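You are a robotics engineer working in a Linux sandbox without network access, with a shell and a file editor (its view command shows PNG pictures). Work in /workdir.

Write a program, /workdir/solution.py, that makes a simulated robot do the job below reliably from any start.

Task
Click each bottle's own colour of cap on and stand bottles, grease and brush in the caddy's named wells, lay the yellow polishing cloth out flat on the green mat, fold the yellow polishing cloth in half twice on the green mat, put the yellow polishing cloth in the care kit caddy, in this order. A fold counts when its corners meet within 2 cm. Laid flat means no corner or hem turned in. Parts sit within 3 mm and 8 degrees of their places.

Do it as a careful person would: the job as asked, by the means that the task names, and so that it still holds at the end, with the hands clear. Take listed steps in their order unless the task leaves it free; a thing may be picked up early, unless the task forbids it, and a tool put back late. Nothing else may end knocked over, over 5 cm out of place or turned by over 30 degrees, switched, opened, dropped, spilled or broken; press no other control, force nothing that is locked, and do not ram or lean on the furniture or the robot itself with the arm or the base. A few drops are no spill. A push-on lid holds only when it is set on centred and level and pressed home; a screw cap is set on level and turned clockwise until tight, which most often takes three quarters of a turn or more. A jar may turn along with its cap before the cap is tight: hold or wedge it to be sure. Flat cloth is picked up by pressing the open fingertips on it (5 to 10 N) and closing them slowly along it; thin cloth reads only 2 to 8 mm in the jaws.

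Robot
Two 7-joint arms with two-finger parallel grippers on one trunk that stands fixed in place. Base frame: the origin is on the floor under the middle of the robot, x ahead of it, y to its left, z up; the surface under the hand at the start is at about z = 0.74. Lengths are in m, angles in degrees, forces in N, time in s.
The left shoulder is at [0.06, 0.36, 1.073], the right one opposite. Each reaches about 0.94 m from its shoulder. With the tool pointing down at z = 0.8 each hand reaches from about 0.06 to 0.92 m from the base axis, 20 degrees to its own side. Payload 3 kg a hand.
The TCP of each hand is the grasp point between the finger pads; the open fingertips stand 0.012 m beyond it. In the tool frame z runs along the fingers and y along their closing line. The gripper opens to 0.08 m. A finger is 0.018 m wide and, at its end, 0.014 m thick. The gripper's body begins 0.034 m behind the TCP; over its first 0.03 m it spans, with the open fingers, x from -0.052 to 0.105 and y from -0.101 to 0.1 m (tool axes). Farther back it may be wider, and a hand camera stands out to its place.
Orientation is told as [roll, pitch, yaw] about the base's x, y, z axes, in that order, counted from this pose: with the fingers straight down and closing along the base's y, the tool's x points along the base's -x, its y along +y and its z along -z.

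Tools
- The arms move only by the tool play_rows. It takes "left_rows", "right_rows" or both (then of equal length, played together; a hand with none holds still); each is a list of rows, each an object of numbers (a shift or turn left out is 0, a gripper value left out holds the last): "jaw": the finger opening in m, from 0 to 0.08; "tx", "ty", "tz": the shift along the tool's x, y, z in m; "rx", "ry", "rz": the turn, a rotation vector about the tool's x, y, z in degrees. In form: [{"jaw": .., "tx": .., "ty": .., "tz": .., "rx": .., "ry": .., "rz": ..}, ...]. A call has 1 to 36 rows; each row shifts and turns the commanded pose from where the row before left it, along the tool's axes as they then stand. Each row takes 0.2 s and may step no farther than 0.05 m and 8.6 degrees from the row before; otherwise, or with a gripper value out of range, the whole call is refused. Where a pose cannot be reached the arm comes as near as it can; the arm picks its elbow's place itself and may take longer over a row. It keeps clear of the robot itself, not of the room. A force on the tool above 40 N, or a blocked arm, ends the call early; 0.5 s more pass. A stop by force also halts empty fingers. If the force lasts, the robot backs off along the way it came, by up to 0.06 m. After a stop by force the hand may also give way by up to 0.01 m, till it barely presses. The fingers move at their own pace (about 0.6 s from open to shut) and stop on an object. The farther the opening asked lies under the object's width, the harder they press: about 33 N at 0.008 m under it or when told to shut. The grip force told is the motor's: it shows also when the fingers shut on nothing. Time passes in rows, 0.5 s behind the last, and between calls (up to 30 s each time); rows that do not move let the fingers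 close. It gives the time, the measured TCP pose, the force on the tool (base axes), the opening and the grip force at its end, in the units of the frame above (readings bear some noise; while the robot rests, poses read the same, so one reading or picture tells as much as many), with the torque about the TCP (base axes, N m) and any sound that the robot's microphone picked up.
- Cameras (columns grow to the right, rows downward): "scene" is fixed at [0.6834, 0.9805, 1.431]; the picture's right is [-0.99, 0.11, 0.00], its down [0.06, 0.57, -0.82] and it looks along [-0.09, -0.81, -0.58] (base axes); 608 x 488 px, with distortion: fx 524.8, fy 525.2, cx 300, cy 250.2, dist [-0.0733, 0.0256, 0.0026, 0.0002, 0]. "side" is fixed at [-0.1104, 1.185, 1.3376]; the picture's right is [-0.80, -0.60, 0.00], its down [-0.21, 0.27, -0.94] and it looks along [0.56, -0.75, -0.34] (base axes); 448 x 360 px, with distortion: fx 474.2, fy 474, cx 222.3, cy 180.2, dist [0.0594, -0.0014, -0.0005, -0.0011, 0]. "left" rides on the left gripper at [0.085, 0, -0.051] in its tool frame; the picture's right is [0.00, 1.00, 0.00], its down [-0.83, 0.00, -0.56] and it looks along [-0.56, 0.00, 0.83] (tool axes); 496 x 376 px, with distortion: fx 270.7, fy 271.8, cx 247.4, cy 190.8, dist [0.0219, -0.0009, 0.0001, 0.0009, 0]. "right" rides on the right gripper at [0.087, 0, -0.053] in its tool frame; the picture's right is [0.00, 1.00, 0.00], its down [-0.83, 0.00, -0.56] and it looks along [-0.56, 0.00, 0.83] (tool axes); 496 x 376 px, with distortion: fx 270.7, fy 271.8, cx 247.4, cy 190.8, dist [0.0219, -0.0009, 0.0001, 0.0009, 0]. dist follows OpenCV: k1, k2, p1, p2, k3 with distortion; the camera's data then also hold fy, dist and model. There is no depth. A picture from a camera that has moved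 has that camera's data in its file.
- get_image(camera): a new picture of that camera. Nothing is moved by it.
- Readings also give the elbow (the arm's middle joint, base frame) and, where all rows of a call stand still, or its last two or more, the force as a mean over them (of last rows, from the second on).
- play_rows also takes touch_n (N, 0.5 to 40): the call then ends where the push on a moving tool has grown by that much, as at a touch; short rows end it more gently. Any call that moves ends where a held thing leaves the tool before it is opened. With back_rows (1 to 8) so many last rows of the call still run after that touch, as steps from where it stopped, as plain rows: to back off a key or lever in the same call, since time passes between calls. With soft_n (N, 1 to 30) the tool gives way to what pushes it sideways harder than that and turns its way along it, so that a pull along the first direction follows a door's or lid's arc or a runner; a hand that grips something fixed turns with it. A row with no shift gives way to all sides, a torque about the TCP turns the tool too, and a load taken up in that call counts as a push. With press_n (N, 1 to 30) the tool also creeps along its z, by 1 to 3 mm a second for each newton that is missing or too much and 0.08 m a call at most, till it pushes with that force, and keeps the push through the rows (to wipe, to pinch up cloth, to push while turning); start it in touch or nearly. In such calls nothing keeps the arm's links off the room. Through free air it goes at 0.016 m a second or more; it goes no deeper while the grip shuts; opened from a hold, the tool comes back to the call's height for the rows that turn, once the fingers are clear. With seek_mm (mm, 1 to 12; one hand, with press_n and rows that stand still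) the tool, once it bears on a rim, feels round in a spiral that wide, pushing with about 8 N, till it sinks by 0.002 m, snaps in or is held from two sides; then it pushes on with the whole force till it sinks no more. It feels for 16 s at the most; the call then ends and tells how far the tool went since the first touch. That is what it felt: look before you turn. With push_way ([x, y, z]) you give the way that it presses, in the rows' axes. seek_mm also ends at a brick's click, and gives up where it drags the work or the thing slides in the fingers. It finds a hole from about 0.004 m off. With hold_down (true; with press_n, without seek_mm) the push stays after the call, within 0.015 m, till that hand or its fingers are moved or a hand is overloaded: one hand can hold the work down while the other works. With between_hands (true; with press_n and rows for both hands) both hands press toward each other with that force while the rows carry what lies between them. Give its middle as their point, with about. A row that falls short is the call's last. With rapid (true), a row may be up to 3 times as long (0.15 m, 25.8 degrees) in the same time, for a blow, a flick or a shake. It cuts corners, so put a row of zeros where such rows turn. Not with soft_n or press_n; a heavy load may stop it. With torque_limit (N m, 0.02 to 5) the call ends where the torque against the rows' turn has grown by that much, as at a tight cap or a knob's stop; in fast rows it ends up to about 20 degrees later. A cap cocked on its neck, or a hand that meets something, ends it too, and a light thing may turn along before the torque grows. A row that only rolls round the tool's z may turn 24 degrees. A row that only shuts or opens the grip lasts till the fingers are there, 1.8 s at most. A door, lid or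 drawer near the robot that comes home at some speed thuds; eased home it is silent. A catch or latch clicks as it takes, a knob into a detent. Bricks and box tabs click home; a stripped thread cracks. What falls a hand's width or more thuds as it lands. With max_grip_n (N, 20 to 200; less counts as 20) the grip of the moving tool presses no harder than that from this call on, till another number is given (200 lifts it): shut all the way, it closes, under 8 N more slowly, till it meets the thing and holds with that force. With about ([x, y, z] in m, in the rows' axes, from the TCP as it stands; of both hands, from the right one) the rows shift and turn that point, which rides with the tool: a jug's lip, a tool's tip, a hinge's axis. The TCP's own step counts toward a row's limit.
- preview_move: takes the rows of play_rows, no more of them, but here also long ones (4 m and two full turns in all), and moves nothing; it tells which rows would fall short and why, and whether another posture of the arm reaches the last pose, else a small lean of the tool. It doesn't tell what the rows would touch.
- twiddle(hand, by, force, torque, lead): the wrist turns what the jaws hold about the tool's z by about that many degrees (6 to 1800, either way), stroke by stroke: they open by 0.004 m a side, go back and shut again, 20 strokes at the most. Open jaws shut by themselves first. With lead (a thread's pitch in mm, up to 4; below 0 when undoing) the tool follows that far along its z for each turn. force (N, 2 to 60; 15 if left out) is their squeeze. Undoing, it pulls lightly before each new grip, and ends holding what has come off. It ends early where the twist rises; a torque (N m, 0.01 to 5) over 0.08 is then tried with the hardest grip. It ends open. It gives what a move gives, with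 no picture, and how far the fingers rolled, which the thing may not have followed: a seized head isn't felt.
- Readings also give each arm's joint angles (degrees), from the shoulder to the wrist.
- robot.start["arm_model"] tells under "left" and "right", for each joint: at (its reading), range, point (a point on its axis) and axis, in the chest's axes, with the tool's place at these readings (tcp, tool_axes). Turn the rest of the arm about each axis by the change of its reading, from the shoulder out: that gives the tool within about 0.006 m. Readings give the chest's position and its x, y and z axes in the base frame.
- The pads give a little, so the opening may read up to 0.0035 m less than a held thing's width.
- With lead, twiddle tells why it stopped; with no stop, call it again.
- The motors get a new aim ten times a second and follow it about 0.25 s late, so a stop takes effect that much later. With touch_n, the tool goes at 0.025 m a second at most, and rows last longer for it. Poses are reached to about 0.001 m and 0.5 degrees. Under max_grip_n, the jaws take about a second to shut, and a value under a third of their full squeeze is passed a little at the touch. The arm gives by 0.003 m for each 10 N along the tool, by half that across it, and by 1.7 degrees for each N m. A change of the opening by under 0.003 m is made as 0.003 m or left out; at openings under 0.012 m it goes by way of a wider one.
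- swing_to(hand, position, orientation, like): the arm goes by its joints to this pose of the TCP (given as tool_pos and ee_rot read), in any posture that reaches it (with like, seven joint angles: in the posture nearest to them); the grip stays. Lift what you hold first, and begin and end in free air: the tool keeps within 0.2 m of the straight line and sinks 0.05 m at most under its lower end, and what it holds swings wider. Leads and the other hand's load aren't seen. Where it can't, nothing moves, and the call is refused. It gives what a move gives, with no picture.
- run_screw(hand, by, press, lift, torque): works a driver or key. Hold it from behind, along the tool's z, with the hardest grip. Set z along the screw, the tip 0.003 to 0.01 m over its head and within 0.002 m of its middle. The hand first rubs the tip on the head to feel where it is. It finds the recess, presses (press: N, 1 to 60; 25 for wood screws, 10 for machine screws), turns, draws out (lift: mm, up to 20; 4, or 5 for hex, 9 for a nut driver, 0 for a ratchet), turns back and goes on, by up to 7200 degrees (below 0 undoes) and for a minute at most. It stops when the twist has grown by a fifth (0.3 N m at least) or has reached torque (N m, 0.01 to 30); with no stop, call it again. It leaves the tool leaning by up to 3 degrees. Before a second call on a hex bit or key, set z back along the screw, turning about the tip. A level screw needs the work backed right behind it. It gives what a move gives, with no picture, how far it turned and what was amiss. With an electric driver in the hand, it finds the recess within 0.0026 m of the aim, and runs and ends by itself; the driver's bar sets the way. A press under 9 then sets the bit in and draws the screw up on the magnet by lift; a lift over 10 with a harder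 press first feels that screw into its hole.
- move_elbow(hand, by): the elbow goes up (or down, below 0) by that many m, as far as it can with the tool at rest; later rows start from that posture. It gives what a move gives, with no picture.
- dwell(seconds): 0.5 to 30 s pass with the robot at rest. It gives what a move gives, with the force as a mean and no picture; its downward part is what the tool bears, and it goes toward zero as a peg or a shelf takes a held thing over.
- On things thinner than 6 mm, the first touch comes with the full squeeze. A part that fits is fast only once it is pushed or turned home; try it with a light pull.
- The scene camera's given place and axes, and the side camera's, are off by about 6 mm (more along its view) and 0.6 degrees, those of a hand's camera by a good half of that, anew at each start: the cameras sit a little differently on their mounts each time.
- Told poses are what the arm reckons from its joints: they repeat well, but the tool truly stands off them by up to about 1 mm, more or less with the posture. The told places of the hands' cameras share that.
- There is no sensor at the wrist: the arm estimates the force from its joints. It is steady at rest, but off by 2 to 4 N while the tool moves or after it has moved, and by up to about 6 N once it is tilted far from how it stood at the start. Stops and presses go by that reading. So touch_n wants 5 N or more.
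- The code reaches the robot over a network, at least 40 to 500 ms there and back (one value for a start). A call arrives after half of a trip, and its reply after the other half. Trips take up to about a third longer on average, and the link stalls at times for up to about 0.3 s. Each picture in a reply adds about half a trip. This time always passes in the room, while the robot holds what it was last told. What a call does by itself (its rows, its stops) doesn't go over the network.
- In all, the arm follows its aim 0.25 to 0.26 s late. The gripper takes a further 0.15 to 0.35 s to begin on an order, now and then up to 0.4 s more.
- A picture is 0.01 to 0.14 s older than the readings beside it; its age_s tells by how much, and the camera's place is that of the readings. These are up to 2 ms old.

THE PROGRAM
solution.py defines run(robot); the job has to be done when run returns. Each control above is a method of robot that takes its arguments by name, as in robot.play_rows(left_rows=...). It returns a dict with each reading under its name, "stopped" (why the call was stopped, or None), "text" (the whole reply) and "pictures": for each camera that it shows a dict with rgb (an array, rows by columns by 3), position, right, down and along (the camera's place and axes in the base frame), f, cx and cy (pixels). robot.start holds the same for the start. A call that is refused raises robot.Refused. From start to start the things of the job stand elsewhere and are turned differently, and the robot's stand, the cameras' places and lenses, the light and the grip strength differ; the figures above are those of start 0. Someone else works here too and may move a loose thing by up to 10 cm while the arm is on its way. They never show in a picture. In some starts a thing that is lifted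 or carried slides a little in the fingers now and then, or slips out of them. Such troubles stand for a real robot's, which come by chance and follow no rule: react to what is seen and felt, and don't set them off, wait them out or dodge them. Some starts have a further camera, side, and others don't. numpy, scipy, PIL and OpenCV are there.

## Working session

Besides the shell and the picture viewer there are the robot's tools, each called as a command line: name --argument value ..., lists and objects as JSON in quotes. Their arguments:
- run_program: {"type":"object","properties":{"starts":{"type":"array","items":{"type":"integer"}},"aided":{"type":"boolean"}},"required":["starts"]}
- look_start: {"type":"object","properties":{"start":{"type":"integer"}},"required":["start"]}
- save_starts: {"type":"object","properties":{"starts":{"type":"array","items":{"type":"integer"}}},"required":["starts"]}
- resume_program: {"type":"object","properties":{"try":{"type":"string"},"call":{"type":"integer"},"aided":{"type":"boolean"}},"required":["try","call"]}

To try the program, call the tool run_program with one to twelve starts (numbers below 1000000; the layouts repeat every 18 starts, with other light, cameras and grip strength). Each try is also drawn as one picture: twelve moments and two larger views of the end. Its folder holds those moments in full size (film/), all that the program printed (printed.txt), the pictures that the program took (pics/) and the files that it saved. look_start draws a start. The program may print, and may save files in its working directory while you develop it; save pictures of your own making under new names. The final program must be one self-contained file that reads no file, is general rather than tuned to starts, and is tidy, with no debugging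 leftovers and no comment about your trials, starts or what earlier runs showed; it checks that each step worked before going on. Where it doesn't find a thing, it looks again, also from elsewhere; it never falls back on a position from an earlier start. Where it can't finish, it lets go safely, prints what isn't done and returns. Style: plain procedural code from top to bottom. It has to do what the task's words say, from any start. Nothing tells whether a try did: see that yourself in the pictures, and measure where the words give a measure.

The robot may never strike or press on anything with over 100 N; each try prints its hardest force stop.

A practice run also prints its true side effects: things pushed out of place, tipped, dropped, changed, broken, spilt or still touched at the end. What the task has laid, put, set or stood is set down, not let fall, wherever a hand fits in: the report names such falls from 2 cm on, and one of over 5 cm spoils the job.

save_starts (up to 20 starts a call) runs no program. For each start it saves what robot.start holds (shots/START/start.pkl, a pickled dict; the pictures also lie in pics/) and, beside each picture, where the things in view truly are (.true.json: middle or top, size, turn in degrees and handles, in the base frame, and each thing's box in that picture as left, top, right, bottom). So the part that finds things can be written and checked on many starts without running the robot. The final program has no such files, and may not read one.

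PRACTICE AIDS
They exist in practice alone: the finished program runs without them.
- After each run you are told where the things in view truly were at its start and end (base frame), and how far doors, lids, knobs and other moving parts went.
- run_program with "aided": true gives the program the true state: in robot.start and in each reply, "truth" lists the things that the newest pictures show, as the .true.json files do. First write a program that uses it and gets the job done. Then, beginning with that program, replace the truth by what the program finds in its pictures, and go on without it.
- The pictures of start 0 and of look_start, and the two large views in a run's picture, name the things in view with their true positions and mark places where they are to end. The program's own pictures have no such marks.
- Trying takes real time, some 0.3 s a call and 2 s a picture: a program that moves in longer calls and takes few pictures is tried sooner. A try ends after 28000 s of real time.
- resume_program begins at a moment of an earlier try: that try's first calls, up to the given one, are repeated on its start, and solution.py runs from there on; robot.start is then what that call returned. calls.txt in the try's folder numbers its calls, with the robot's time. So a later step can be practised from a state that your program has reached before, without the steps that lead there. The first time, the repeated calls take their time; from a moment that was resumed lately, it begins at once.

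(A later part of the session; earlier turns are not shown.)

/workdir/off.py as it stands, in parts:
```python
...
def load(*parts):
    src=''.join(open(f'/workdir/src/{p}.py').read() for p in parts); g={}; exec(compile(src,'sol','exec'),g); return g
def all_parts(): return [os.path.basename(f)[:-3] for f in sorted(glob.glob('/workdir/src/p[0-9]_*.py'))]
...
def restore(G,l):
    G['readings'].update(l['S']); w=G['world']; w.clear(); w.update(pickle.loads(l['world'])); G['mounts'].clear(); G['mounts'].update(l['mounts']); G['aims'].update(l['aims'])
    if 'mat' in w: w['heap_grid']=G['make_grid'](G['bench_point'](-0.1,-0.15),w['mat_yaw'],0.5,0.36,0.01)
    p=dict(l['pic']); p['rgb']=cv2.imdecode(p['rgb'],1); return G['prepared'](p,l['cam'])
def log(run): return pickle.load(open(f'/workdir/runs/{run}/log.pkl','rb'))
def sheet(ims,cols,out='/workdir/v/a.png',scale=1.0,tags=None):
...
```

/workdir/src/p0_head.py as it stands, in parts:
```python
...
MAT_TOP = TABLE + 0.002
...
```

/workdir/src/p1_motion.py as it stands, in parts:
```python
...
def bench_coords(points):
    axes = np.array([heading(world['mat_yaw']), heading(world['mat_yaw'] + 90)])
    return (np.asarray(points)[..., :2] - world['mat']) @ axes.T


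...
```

```bash
cd /workdir; sed -n 66,116p src/exp.py | cut -c1-260; for r in 027 028 029; do echo == $r; grep -v '^ *!\|^{' runs/${r}_start1/out.txt | cut -c1-230 | tail -12; done
```

```text
def touch_at(hand,point,closing,jaw=0.04):
    opt=pinch_pose(hand,point,closing,0) or pinch_pose(hand,point,closing,45); pose=opt[1]
    travel(hand,shifted(pose,dz=0.08),jaw=jaw); come_over(hand,pose,0.02)
    move(hand,shifted(pose,dz=-0.008),step=0.002,touch_n=5); world['pinched'][hand]=1
def shut(hands,press=7,grip=20):
    call('play_rows',**{h+'_rows':[{},{},{},{'jaw':0.0},{}] for h in hands},max_grip_n=grip,press_n=press); aims.update({h:measured_pose(h) for h in hands})
    print('   shut',[(h,width(h),round(aims[h][2],4),readings[h+'_force'],round(aims[h][3]-world['mat_yaw']),round(np.linalg.norm(aims[h][4:]))) for h in hands])
def take_side(sign,a=0.002,b=0.009,jaw=0.04):
    C,_=tc(); two=sorted(sorted(C,key=lambda c:-sign*bench_coords(c)[1])[:2],key=lambda c:bench_coords(c)[0])
    along=unit((two[1]-two[0])[:2]); inw=np.array([-along[1],along[0]]); inw*=np.sign(inw@(C.mean(0)-two[0])[:2])
    for h,c,s in zip(('right','left'),two,(1,-1)): touch_at(h,c[:2]+a*inw+s*b*along,angle_of(inw),jaw)
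    shut(HANDS); C,_=tc()
    return C,two,along,inw
def midfold1(sign,b=0.012,jaw=0.04):
    C,_=tc(); near=sorted(C,key=lambda c:bench_coords(c)[0]); m={'right':(near[0]+near[1])[:2]/2,'left':(near[2]+near[3])[:2]/2}
    along=unit(m['left']-m['right'])
    for h,s in (('right',1),('left',-1)): touch_at(h,m[h]+s*b*along,angle_of(along)+90,jaw)
    shut(HANDS); us={h:bench_coords(aims[h])[0] for h in HANDS}; v0=np.mean([bench_coords(aims[h])[1] for h in HANDS])
    both([(v0,0.06),(v0,0.17)],us,step=0.015,rest=3); tell('hang',(*HANDS,'scene'))
    both([(v0+sign*x,z) for x,z in((-0.09,0.17),(-0.06,0.15),(0.055,0.035),(0.08,TIP+0.006))],us,step=0.012); tell('landed'); let(HANDS); overview('fold1')
def midfold2(sign,jaw=0.04,press=8):
    park('right',[make_pose(bench_point(-0.1,0.0,0.8),0)])
    cl=find_cloth(look('left')); mid,yaw,length,breadth=rectangle(cl['outline']); print('rect',bench_coords(mid),yaw-world['mat_yaw'],length,breadth)
    touch_at('left',mid,yaw,jaw); shut(['left'],press); p=aims['left'].copy(); d=heading(yaw); d*=sign*np.sign(d@heading(world['mat_yaw']))
    move('left',shifted(p,dz=0.05),shifted(p,dz=0.16),step=0.015,rest=3); tell('hang',('left','scene'))
    move('left',*[reaching('left',at_height(p[:2]+x*d,MAT_TOP+z),p[3]) for x,z in((-0.09,0.17),(-0.06,0.15),(0.055,0.035),(0.08,TIP+0.008))],step=0.012); tell('landed'); let(['left'],['left']); overview('fold2')
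def exp5():
    midfold1(-1); midfold2(-1)
def trial2(tag,pt,closing,jaw,press,lift=0.03):
    touch_at('left',bench_point(*pt)[:2],world['mat_yaw']+closing,jaw); look('left'); print(tag,pt,closing,jaw,press,'#%d'%len(LOG),end=''); shut(['left'],press); p=aims['left'].copy()
    move('left',shifted(p,dz=lift),step=0.015); look('left'); look('scene'); print('        lifted w',width('left')); move('left',shifted(p,dz=0.001),step=0.015); set_jaws(['left'],jaw); move('left',shifted(p,dz=0.04)); world['pinched'].clear()
def exp6():
    park('right',[make_pose(bench_point(-0.1,0.0,0.8),0)])
    trial2('top wide',(-0.065,-0.035),0,0.07,10)
    C,_=tc(); u=max(bench_coords(C)[:,0]); v=np.mean(bench_coords(C)[:,1])-0.062
    trial2('edge',(u-0.02,v),0,0.044,7)
    C,_=tc(); u=min(bench_coords(C)[:,0]); v=np.mean(bench_coords(C)[:,1])-0.062
    trial2('edge small',(u+0.006,v),0,0.04,7)
    trial2('top hard',(-0.01,v),0,0.04,18)
    tell('end')
def stow(sign,a=0.012,jaw=0.05,press=10):
    cl=find_cloth(look('left')); mid,yaw,length,breadth=rectangle(cl['outline']); print('rect',bench_coords(mid),yaw-world['mat_yaw'],length,breadth)
    uv=bench_coords(cl['outline']); band=uv[np.abs(uv[:,1]-bench_coords(mid)[1])<0.02]; u=sign*np.max(sign*band[:,0])
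    touch_at('left',bench_point(u-sign*a,bench_coords(mid)[1])[:2],world['mat_yaw'],jaw); look('left'); shut(['left'],press); p=aims['left'].copy()
    move('left',shifted(p,dz=0.05),shifted(p,dz=0.2),step=0.015,rest=3); tell('hang',('left','scene'))
    t=caddy_points(world['caddy'],TRAY); d=heading(world['caddy'][2]); d*=sign*np.sign(d@heading(world['mat_yaw']))
    print('yaw',p[3]-world['mat_yaw'])
    move('left',*[make_pose(at_height(t+x*d,CADDY_FLOOR+z),p[3]) for x,z in((-0.06,0.2),(-0.06,0.15),(0.04,0.05),(0.055,TIP+0.02))],step=0.012); tell('landed'); let(['left'],['left','scene'])
    look_at(at_height(t,TABLE),0.3,['left'])
def exp7():
    midfold2(-1,0.07,10); stow(-1)
== 027
lower half #6 t 853.8 open 0.28 [[0.01, 0.032, 0.034], [-0.186, -0.034, 0.11], [0.024, -0.035, 0.009], [0.011, -0.035, 0.011]] sides [0.22, 0.233, 0.013, 0.07]
     left tcp [-0.159, 0.006, 0.134] corner-tcp [-0.027, -0.04, -0.024] w 0.0017 f [1.2, 1.7, 1.7]
before #7 t 857.3 open 0.27 [[-0.0, 0.028, 0.042], [-0.092, -0.047, 0.061], [0.025, -0.035, 0.008], [0.012, -0.035, 0.011]] sides [0.12, 0.129, 0.013, 0.071]
     left tcp [-0.079, 0.004, 0.07] corner-tcp [-0.013, -0.051, -0.009] w 0.0017 f [-0.6, -0.2, 1.6]
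low hem x -0.019696649741694397 outline -0.07106229299762289
landed #10 t 862.2 open 0.22 [[0.044, 0.021, 0.011], [0.011, -0.046, 0.033], [0.048, -0.035, 0.005], [0.033, -0.035, 0.004]] sides [0.077, 0.048, 0.015, 0.057]
     left tcp [0.017, -0.001, 0.024] corner-tcp [0.027, 0.022, -0.013] w 0.002 f [-3.1, 0.0, 5.8]
up #11 t 866.5 open 0.23 [[0.037, 0.026, 0.023], [0.01, -0.056, 0.03], [0.048, -0.032, 0.004], [0.035, -0.033, 0.006]] sides [0.087, 0.052, 0.013, 0.062]
fold2 #13 t 871.3 open 0.23 [[0.037, 0.026, 0.023], [0.01, -0.056, 0.03], [0.048, -0.032, 0.004], [0.035, -0.033, 0.006]] sides [0.087, 0.052, 0.013, 0.062]
fold2 #14 pair gaps [0.087, 0.062, 0.062, 0.052, 0.042, 0.013]
       -0.02610292]), 'left': array([-0.92077149, -0.45032097,  1.36324931, -0.17164588, -0.14608484,
        0.16809985])}
== 028
lower half #7 t 854.3 open 0.29 [[-0.132, -0.038, 0.132], [-0.145, -0.018, 0.138], [-0.036, -0.078, 0.001], [-0.007, -0.04, 0.001]] sides [0.024, 0.185, 0.047, 0.181]
     left tcp [-0.158, 0.007, 0.133] corner-tcp [0.013, -0.025, 0.005] w 0.0035 f [-0.2, -0.4, 0.0]
before #8 t 857.7 open 0.28 [[-0.064, -0.049, 0.058], [-0.069, -0.028, 0.074], [-0.036, -0.078, 0.001], [-0.012, -0.037, 0.001]] sides [0.027, 0.094, 0.048, 0.078]
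     left tcp [-0.08, 0.003, 0.07] corner-tcp [0.011, -0.031, 0.004] w 0.0035 f [-1.2, -1.0, 1.0]
low hem x 0.021781172747697718 outline -0.0048308387339849245
landed #11 t 861.5 open 0.26 [[-0.011, -0.052, 0.02], [-0.019, -0.03, 0.029], [-0.025, -0.079, 0.001], [-0.004, -0.04, 0.001]] sides [0.026, 0.057, 0.045, 0.024]
     left tcp [-0.024, 0.001, 0.021] corner-tcp [0.005, -0.031, 0.008] w 0.0035 f [-0.5, 0.6, 2.1]
up #12 t 864.8 open 0.27 [[-0.015, -0.055, 0.021], [-0.017, -0.033, 0.031], [-0.026, -0.08, 0.001], [-0.001, -0.041, 0.001]] sides [0.024, 0.056, 0.046, 0.028]
fold2 #14 t 869.6 open 0.27 [[-0.015, -0.055, 0.021], [-0.017, -0.033, 0.031], [-0.026, -0.08, 0.001], [-0.001, -0.041, 0.001]] sides [0.024, 0.056, 0.046, 0.028]
fold2 #15 pair gaps [0.024, 0.034, 0.028, 0.056, 0.035, 0.046]
       -0.02610292]), 'left': array([-0.92077149, -0.45032097,  1.36324931, -0.17164588, -0.14608484,
        0.16809985])}
== 029
before #11 t 893.1 open 0.21 [[-0.059, -0.019, 0.056], [-0.071, -0.019, 0.064], [-0.122, 0.041, 0.001], [-0.127, 0.052, 0.001]] sides [0.014, 0.101, 0.012, 0.112]
     left tcp [-0.078, -0.021, 0.07] corner-tcp [0.007, 0.002, -0.006] w 0.0035 f [-0.7, -0.8, 1.4]
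     right tcp [-0.186, -0.02, 0.071] corner-tcp [0.064, 0.061, -0.07] w 0.0035 f [-0.7, -0.1, 0.6]
low [-0.12489416  0.04631549] du -0.05975052301026332
landed #13 t 897.6 open 0.18 [[-0.118, 0.045, 0.006], [-0.13, 0.045, 0.014], [-0.149, 0.063, 0.001], [-0.156, 0.069, 0.002]] sides [0.014, 0.029, 0.009, 0.044]
     left tcp [-0.137, 0.044, 0.02] corner-tcp [0.007, 0.001, -0.006] w 0.0035 f [0.2, -0.7, 1.8]
     right tcp [-0.245, 0.043, 0.021] corner-tcp [0.089, 0.026, -0.019] w 0.0035 f [0.1, 0.9, 2.1]
up #15 t 900.7 open 0.2 [[-0.12, 0.045, 0.001], [-0.127, 0.053, 0.007], [-0.15, 0.062, 0.001], [-0.158, 0.066, 0.002]] sides [0.013, 0.025, 0.009, 0.043]
fold2 #17 t 914.0 open 0.2 [[-0.12, 0.045, 0.001], [-0.127, 0.053, 0.007], [-0.15, 0.062, 0.001], [-0.158, 0.066, 0.002]] sides [0.013, 0.025, 0.009, 0.043]
fold2 #18 pair gaps [0.013, 0.034, 0.043, 0.025, 0.034, 0.009]
       -0.02610292]), 'left': array([-0.92077149, -0.45032097,  1.36324931, -0.17164588, -0.14608484,
        0.16809985])}
```

```bash
cd /workdir; for r in 023 024 025 026; do echo == $r; grep -v '^ *!\|^{\|tcp' runs/${r}_start1/out.txt | cut -c1-200 | tail -11 | head -9; done; python3 - <<'E'
from off import *
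G=load(*all_parts()); globals().update(G)
ims=[];tags=[]
for run,ks in (('054_start19',(53,55,57,58,61,62,64,66,67,69,71,73)),):
    L=log(run)
    for k in ks:
        v=restore(G,L[k]); ims.append(v['rgb']); tags.append('%d %s'%(k,L[k]['cam']))
sheet(ims,4,tags=tags,scale=0.8)
E
```

```text
== 023
top wide (-0.065, -0.035) 0 0.07 10 #1   shut [('left', 0.0032, np.float64(0.7565), [-0.1, -1.0, 10.2], -90, 0)]
        lifted w 0.0032
edge (np.float64(0.04142847291701393), np.float64(-0.037074485963174225)) 0 0.044 7 #5   shut [('left', 0.0032, np.float64(0.7562), [-0.3, -0.3, 7.6], -90, 0)]
        lifted w 0.0032
edge small (np.float64(-0.15601726993793513), np.float64(-0.038488699525547315)) 0 0.04 7 #9   shut [('left', 0.0038, np.float64(0.7568), [-0.5, -0.3, 6.6], -90, 0)]
        lifted w 0.0038
top hard (-0.01, np.float64(-0.038488699525547315)) 0 0.04 18 #12   shut [('left', 0.0032, np.float64(0.7563), [1.0, 0.0, 15.9], -90, 1)]
        lifted w 0.0032
end #15 t 888.3 open 0.48 [[0.073, 0.033, 0.004], [0.074, 0.008, 0.001], [-0.166, 0.034, 0.001], [-0.164, 0.045, 0.001]] sides [0.024, 0.242, 0.011, 0.237]
== 024
landed #4 t 841.1 open 0.25 [[-0.029, 0.03, 0.001], [-0.016, -0.008, 0.001], [-0.065, 0.023, 0.017], [-0.076, 0.023, 0.018]] sides [0.04, 0.061, 0.011, 0.051]
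up #5 t 844.4 open 0.28 [[-0.026, 0.032, 0.002], [-0.014, -0.008, 0.001], [-0.063, 0.024, 0.016], [-0.073, 0.024, 0.018]] sides [0.042, 0.061, 0.01, 0.051]
fold2 #7 t 848.8 open 0.28 [[-0.026, 0.032, 0.002], [-0.014, -0.008, 0.001], [-0.063, 0.024, 0.016], [-0.073, 0.024, 0.018]] sides [0.042, 0.061, 0.01, 0.051]
rect [-0.09972532 -0.03779241] -6.798274993896484 0.162927001953125 0.15501271057128907
   shut [('left', 0.0038, np.float64(0.7574), [0.1, 1.2, 9.1], -90, 0)]
hang #11 t 866.2 open 0.1 [[-0.125, 0.02, 0.085], [-0.153, -0.022, 0.066], [-0.149, 0.012, 0.09], [-0.152, 0.011, 0.092]] sides [0.053, 0.042, 0.004, 0.029]
yaw -89.9992145982479
landed #12 t 875.9 open 0.23 [[-0.361, 0.11, 0.003], [-0.354, 0.072, 0.003], [-0.395, 0.105, 0.023], [-0.393, 0.103, 0.02]] sides [0.039, 0.056, 0.004, 0.037]
up #14 t 879.1 open 0.26 [[-0.361, 0.11, 0.003], [-0.354, 0.072, 0.003], [-0.394, 0.106, 0.022], [-0.392, 0.104, 0.019]] sides [0.039, 0.056, 0.004, 0.035]
== 025
                                                   ~~~~~~~~^^^^^^^^^^^^^^^^^^^^^^^^^^^^^^^^^^^^^^^^^^^
  File "solution.py", line 1576, in touch_at
    move(hand,shifted(pose,dz=-0.008),step=0.002,touch_n=5); world['pinched'][hand]=1
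    ~~~~^^^^^^^^^^^^^^^^^^^^^^^^^^^^^^^^^^^^^^^^^^^^^^^^^^^
  File "solution.py", line 313, in move
    return move_hands({hand: waypoints}, **options)
  File "solution.py", line 308, in move_hands
    raise Trouble(stopped or 'an arm fell short')
<run_path>.Trouble: stopped in row 8 (right hand): the arm was blocked (forearm on something outside); the commanded pose is now the measured one
== 026
up #11 t 820.2 open 0.5 [[0.065, -0.11, 0.01], [0.068, -0.098, 0.007], [-0.202, -0.09, 0.018], [-0.202, -0.1, 0.014]] sides [0.013, 0.271, 0.011, 0.267]
folded #13 t 829.1 open 0.5 [[0.065, -0.11, 0.01], [0.068, -0.098, 0.007], [-0.202, -0.09, 0.018], [-0.202, -0.1, 0.014]] sides [0.013, 0.271, 0.011, 0.267]
rect [-0.06977831 -0.03855672] -2.332775115966797 0.2911512451171875 0.142141845703125
-0.323, 1.3841]
left joints allow a turn about the tool's z of: [300.0, -110.0]
chest position: [-0.0001, -0.0001, 1.0728]
chest axes: [[1.0, 0.0, 0.0001], [0.0, 1.0, 0.0001], [-0.0001, -0.0001, 1.0]]
turned #15 t 844.8 open 0.49 [[-0.06, 0.133, 0.01], [-0.073, 0.136, 0.007], [-0.084, -0.134, 0.017], [-0.076, -0.136, 0.014]] sides [0.013, 0.271, 0.009, 0.269]
turned #17 t 849.5 open 0.49 [[-0.06, 0.133, 0.01], [-0.072, 0.136, 0.007], [-0.084, -0.134, 0.017], [-0.076, -0.136, 0.014]] sides [0.013, 0.271, 0.009, 0.269]
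```

View /workdir/v/a.png

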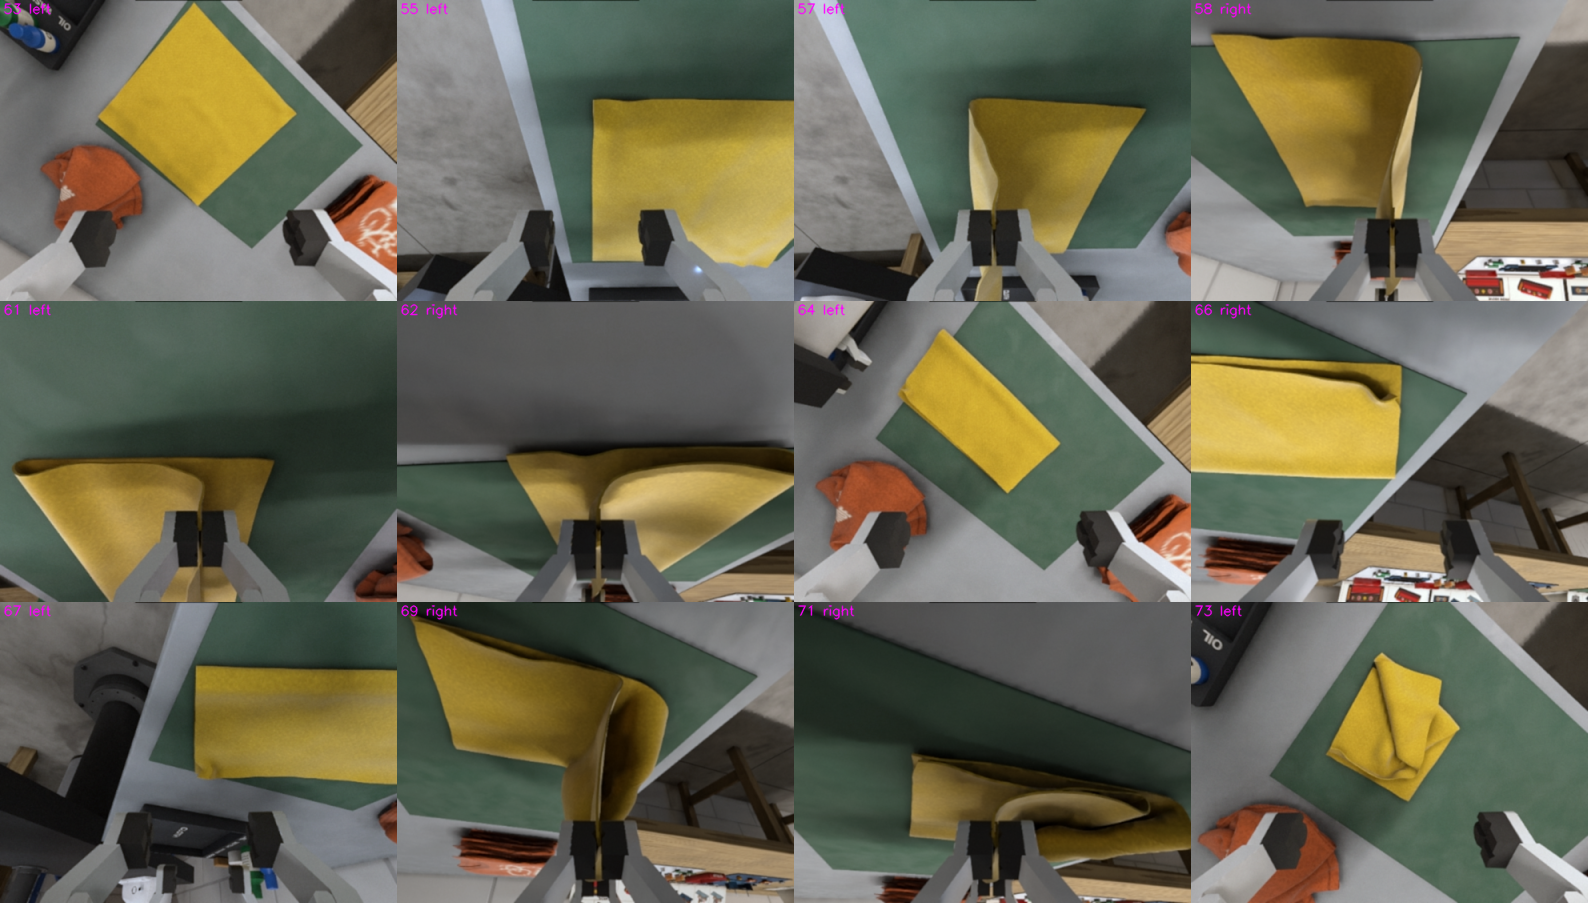

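```bash
cd /workdir; for r in 021 022; do echo == $r; grep -v '^ *!\|^{' runs/${r}_start1/out.txt | cut -c1-220 | tail -24 | head -22; done; cat runs/054_start19/calls.txt | sed -n '1,3p;300,330p' | cut -c1-150
```

```text
== 021
   shut [('left', 0.002, np.float64(0.7559), [-1.4, 1.8, 8.2], -4, 0), ('right', 0.002, np.float64(0.7531), [-1.6, -0.6, 8.6], 176, 1)]
hang #3 t 738.3 open 0.17 [[0.047, 0.164, 0.017], [0.04, 0.165, 0.284], [-0.207, 0.167, 0.288], [-0.205, 0.153, 0.022]] sides [0.267, 0.248, 0.266, 0.253]
     right tcp [-0.199, 0.166, 0.29] corner-tcp [-0.008, 0.001, -0.002] w 0.002 f [-0.7, -0.7, -0.8]
     left tcp [0.032, 0.166, 0.289] corner-tcp [0.008, -0.001, -0.005] w 0.002 f [-0.6, -0.7, -0.9]
taut #6 t 742.5 open 0.06 [[0.071, 0.159, 0.017], [0.078, 0.164, 0.286], [-0.205, 0.166, 0.288], [-0.191, 0.158, 0.021]] sides [0.269, 0.284, 0.268, 0.262]
     right tcp [-0.198, 0.165, 0.29] corner-tcp [-0.007, 0.001, -0.002] w 0.002 f [1.5, 2.2, -0.5]
     left tcp [0.07, 0.165, 0.29] corner-tcp [0.008, -0.001, -0.004] w 0.002 f [-3.0, -2.9, -1.0]
span 0.2697726084303693
landed #7 t 750.1 open 0.91 [[0.072, 0.108, 0.001], [0.075, -0.127, 0.012], [-0.208, -0.124, 0.015], [-0.189, 0.134, 0.001]] sides [0.235, 0.283, 0.259, 0.262]
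     right tcp [-0.2, -0.125, 0.016] corner-tcp [-0.008, 0.001, -0.001] w 0.002 f [0.8, 2.8, 1.7]
     left tcp [0.066, -0.126, 0.016] corner-tcp [0.009, -0.001, -0.004] w 0.002 f [-2.7, -1.7, 0.4]
up #10 t 753.4 open 0.95 [[0.073, 0.108, 0.001], [0.073, -0.136, 0.008], [-0.199, -0.136, 0.008], [-0.188, 0.134, 0.001]] sides [0.245, 0.272, 0.27, 0.263]
flat #12 t 766.8 open 0.95 [[0.073, 0.108, 0.001], [0.073, -0.136, 0.008], [-0.199, -0.136, 0.008], [-0.188, 0.134, 0.001]] sides [0.245, 0.272, 0.27, 0.263]
   shut [('left', 0.0116, np.float64(0.7559), [0.3, -0.1, 8.2], -5, 0), ('right', 0.002, np.float64(0.7575), [-0.3, -2.1, 6.8], -5, 20)]
half #15 t 798.4 open 0.56 [[0.068, -0.001, 0.078], [0.069, -0.129, 0.008], [-0.201, -0.118, 0.008], [-0.197, 0.014, 0.094]] sides [0.146, 0.27, 0.158, 0.267]
     right tcp [-0.185, 0.013, 0.106] corner-tcp [-0.012, 0.001, -0.012] w 0.002 f [0.2, 0.6, 0.4]
     left tcp [0.064, -0.002, 0.106] corner-tcp [0.004, 0.001, -0.028] w 0.0023 f [-1.8, -0.8, 0.7]
landed #18 t 802.5 open 0.45 [[0.067, -0.1, 0.006], [0.061, -0.149, 0.008], [-0.2, -0.122, 0.009], [-0.204, -0.104, 0.011]] sides [0.049, 0.262, 0.018, 0.271]
     right tcp [-0.191, -0.106, 0.022] corner-tcp [-0.013, 0.002, -0.011] w 0.002 f [2.1, 2.5, 1.7]
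     left tcp [0.064, -0.112, 0.021] corner-tcp [0.003, 0.012, -0.015] w 0.0023 f [-3.4, -2.7, 2.0]
up #20 t 807.5 open 0.45 [[0.062, -0.094, 0.009], [0.062, -0.151, 0.007], [-0.199, -0.123, 0.008], [-0.196, -0.099, 0.017]] sides [0.057, 0.262, 0.026, 0.258]
fold1 #22 t 816.8 open 0.45 [[0.062, -0.094, 0.009], [0.062, -0.151, 0.007], [-0.199, -0.123, 0.008], [-0.196, -0.099, 0.017]] sides [0.057, 0.262, 0.026, 0.258]
== 022
   shut [('left', 0.0026, np.float64(0.756), [0.0, 0.1, 7.3], -3, 0), ('right', 0.0023, np.float64(0.7565), [-0.5, 0.6, 6.1], -3, 10)]
hang #4 t 797.0 open 0.09 [[0.066, -0.013, 0.019], [0.078, -0.02, 0.046], [-0.194, -0.018, 0.032], [-0.195, -0.008, 0.032]] sides [0.03, 0.273, 0.009, 0.261]
     right tcp [-0.181, -0.007, 0.166] corner-tcp [-0.014, -0.001, -0.134] w 0.0023 f [-1.0, -0.3, -0.3]
     left tcp [0.062, -0.007, 0.167] corner-tcp [0.016, -0.013, -0.121] w 0.0026 f [-0.1, -1.4, -0.5]
landed #5 t 804.5 open 0.48 [[0.071, 0.032, 0.001], [0.08, 0.017, 0.001], [-0.195, 0.016, 0.003], [-0.192, 0.03, 0.001]] sides [0.017, 0.275, 0.014, 0.262]
     right tcp [-0.179, -0.088, 0.019] corner-tcp [-0.016, 0.104, -0.016] w 0.0023 f [-1.8, 0.9, 2.0]
     left tcp [0.062, -0.088, 0.019] corner-tcp [0.018, 0.105, -0.018] w 0.0026 f [-0.7, 0.7, 2.2]
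up #7 t 807.8 open 0.5 [[0.071, 0.033, 0.001], [0.08, 0.017, 0.001], [-0.195, 0.018, 0.001], [-0.191, 0.033, 0.001]] sides [0.018, 0.274, 0.015, 0.262]
fold1 #9 t 817.0 open 0.5 [[0.071, 0.033, 0.001], [0.08, 0.017, 0.001], [-0.195, 0.018, 0.001], [-0.191, 0.033, 0.001]] sides [0.018, 0.274, 0.015, 0.262]
rect [-0.06406032 -0.03525249] -0.3668022155761719 0.28569869995117186 0.14173014831542968
   shut [('left', 0.0023, np.float64(0.7563), [-1.5, -1.1, 7.6], -90, 0)]
hang #12 t 833.2 open 0.15 [[-0.064, 0.029, 0.026], [0.003, -0.044, 0.001], [-0.123, -0.035, 0.001], [-0.08, 0.021, 0.038]] sides [0.102, 0.127, 0.08, 0.022]
     left tcp [-0.064, -0.035, 0.17] corner-tcp [-0.016, 0.056, -0.132] w 0.0023 f [-0.2, -0.7, -0.7]
landed #13 t 840.4 open 0.26 [[-0.025, 0.018, 0.001], [0.032, -0.08, 0.001], [-0.077, -0.034, 0.001], [-0.065, 0.018, 0.013]] sides [0.114, 0.119, 0.054, 0.042]
     left tcp [-0.143, -0.035, 0.02] corner-tcp [0.066, 0.001, -0.019] w 0.0023 f [0.5, 1.3, 1.4]
up #14 t 843.6 open 0.27 [[-0.023, 0.019, 0.001], [0.034, -0.078, 0.001], [-0.077, -0.035, 0.001], [-0.064, 0.018, 0.013]] sides [0.113, 0.119, 0.056, 0.043]
fold2 #16 t 847.9 open 0.27 [[-0.023, 0.019, 0.001], [0.034, -0.078, 0.001], [-0.077, -0.035, 0.001], [-0.064, 0.018, 0.013]] sides [0.113, 0.119, 0.056, 0.043]
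       -0.02610292]), 'left': array([-0.92077149, -0.45032097,  1.36324931, -0.17164588, -0.14608484,
        0.16809985])}
1 2.2 s play_rows
2 4.0 s play_rows
3 4.1 s get_image
300 576.6 s play_rows
301 576.7 s get_image
302 584.4 s play_rows
303 589.4 s play_rows
304 590.6 s play_rows
305 593.7 s play_rows
306 594.8 s move_elbow
307 598.4 s play_rows
308 598.5 s get_image
309 602.6 s play_rows
310 604.0 s move_elbow
311 607.5 s play_rows
312 608.2 s play_rows
313 608.3 s get_image
314 610.2 s play_rows
315 617.4 s play_rows
316 618.6 s play_rows
317 618.6 s get_image
318 622.1 s play_rows
319 623.3 s move_elbow
320 627.6 s play_rows
321 629.2 s play_rows
322 631.1 s play_rows
323 632.0 s move_elbow
324 636.2 s play_rows
325 640.9 s play_rows
326 641.0 s get_image
327 645.8 s play_rows
328 647.5 s move_elbow
329 652.0 s play_rows
330 652.7 s play_rows
```

```bash
cd /workdir; for r in 039 043 044 048 049; do echo == $r; grep 'folded\|before\|stowed\|turned\|over #\|pinch #\|pinch r\|pinch l' runs/${r}_start1/out.txt | cut -c1-220 | head -5; done; python3 - <<'E'
from off import *
G=load(*all_parts()); globals().update(G)
ims=[];tags=[]
for run in ('043_start1','048_start1'):
    L=log(run)
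    for k,l in enumerate(L):
        if l['cam']=='scene': continue
        v=restore(G,l); ims.append(v['rgb']); tags.append('%s %d %s'%(run[:3],k,l['cam']))
        t=[t for t in (l['truth'] or []) if t['name']=='yellow polishing cloth']
        if t: print(run,k,[(1000*np.r_[bench_coords(np.array(c)),c[2]-MAT_TOP]).round().astype(int).tolist() for c in t[0]['own_corners']],t[0]['top_z'])
sheet(ims[:8],4,tags=tags,scale=0.8)
E
```

```text
== 039
  C| pinch #3 l w2.6 c2[19, -1, -1] c3[15, 1, -1] r w2.3 
C| folded #7 [[-3, 73, 1], [-6, 60, 5], [-16, 66, 7], [9, 68, 8]]
== 043
C| folded #3 [[-10, 67, 3], [-14, 55, 2], [-21, 59, 16], [-4, 63, 13]] gaps [12, 19, 12, 16, 17, 18]
== 044
  C| pinch #3 l w3.2 
== 048
  C| pinch #3 l w7.8 
C| stowed #4 [[0, 0, 3], [3, 2, 4], [6, -23, 3], [-8, -7, 3]] gaps [3, 24, 10, 25, 13, 21]
== 049
C| turned #2 [[0, 0, 1], [-3, -12, 4], [-6, -4, 12], [12, 0, 11]] gaps [13, 13, 16, 12, 20, 19]
C| pinch #5 l w4.1 
C| over #6 [[0, 0, 3], [-1, -13, 5], [3, -6, 5], [15, -4, 15]] gaps [13, 7, 20, 8, 21, 16]
C| stowed #8 [[0, 0, 5], [-2, -13, 8], [1, -6, 6], [25, -1, 10]] gaps [13, 6, 25, 8, 30, 25]
043_start1 0 [[-59, 79, 10], [-67, 82, 9], [-73, -52, 118], [-77, -54, 120]] 0.878
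043_start1 1 [[-59, 79, 10], [-67, 82, 9], [-64, -8, 68], [-68, -9, 70]] 0.828
043_start1 2 [[-58, 80, 10], [-67, 83, 8], [-60, 47, 38], [-64, 45, 40]] 0.799
043_start1 4 [[-59, 93, 3], [-71, 97, 2], [-67, 104, 16], [-63, 86, 13]] 0.768
048_start1 0 [[-59, 93, 3], [-71, 97, 2], [-67, 104, 16], [-63, 86, 13]] 0.768
048_start1 1 [[-59, 93, 3], [-71, 97, 2], [-67, 104, 16], [-63, 86, 13]] 0.768
048_start1 2 [[-59, 93, 3], [-71, 97, 2], [-67, 104, 16], [-63, 86, 13]] 0.768
048_start1 5 [[-405, -11, 3], [-407, -8, 4], [-382, -6, 3], [-399, -19, 3]] 0.781
```

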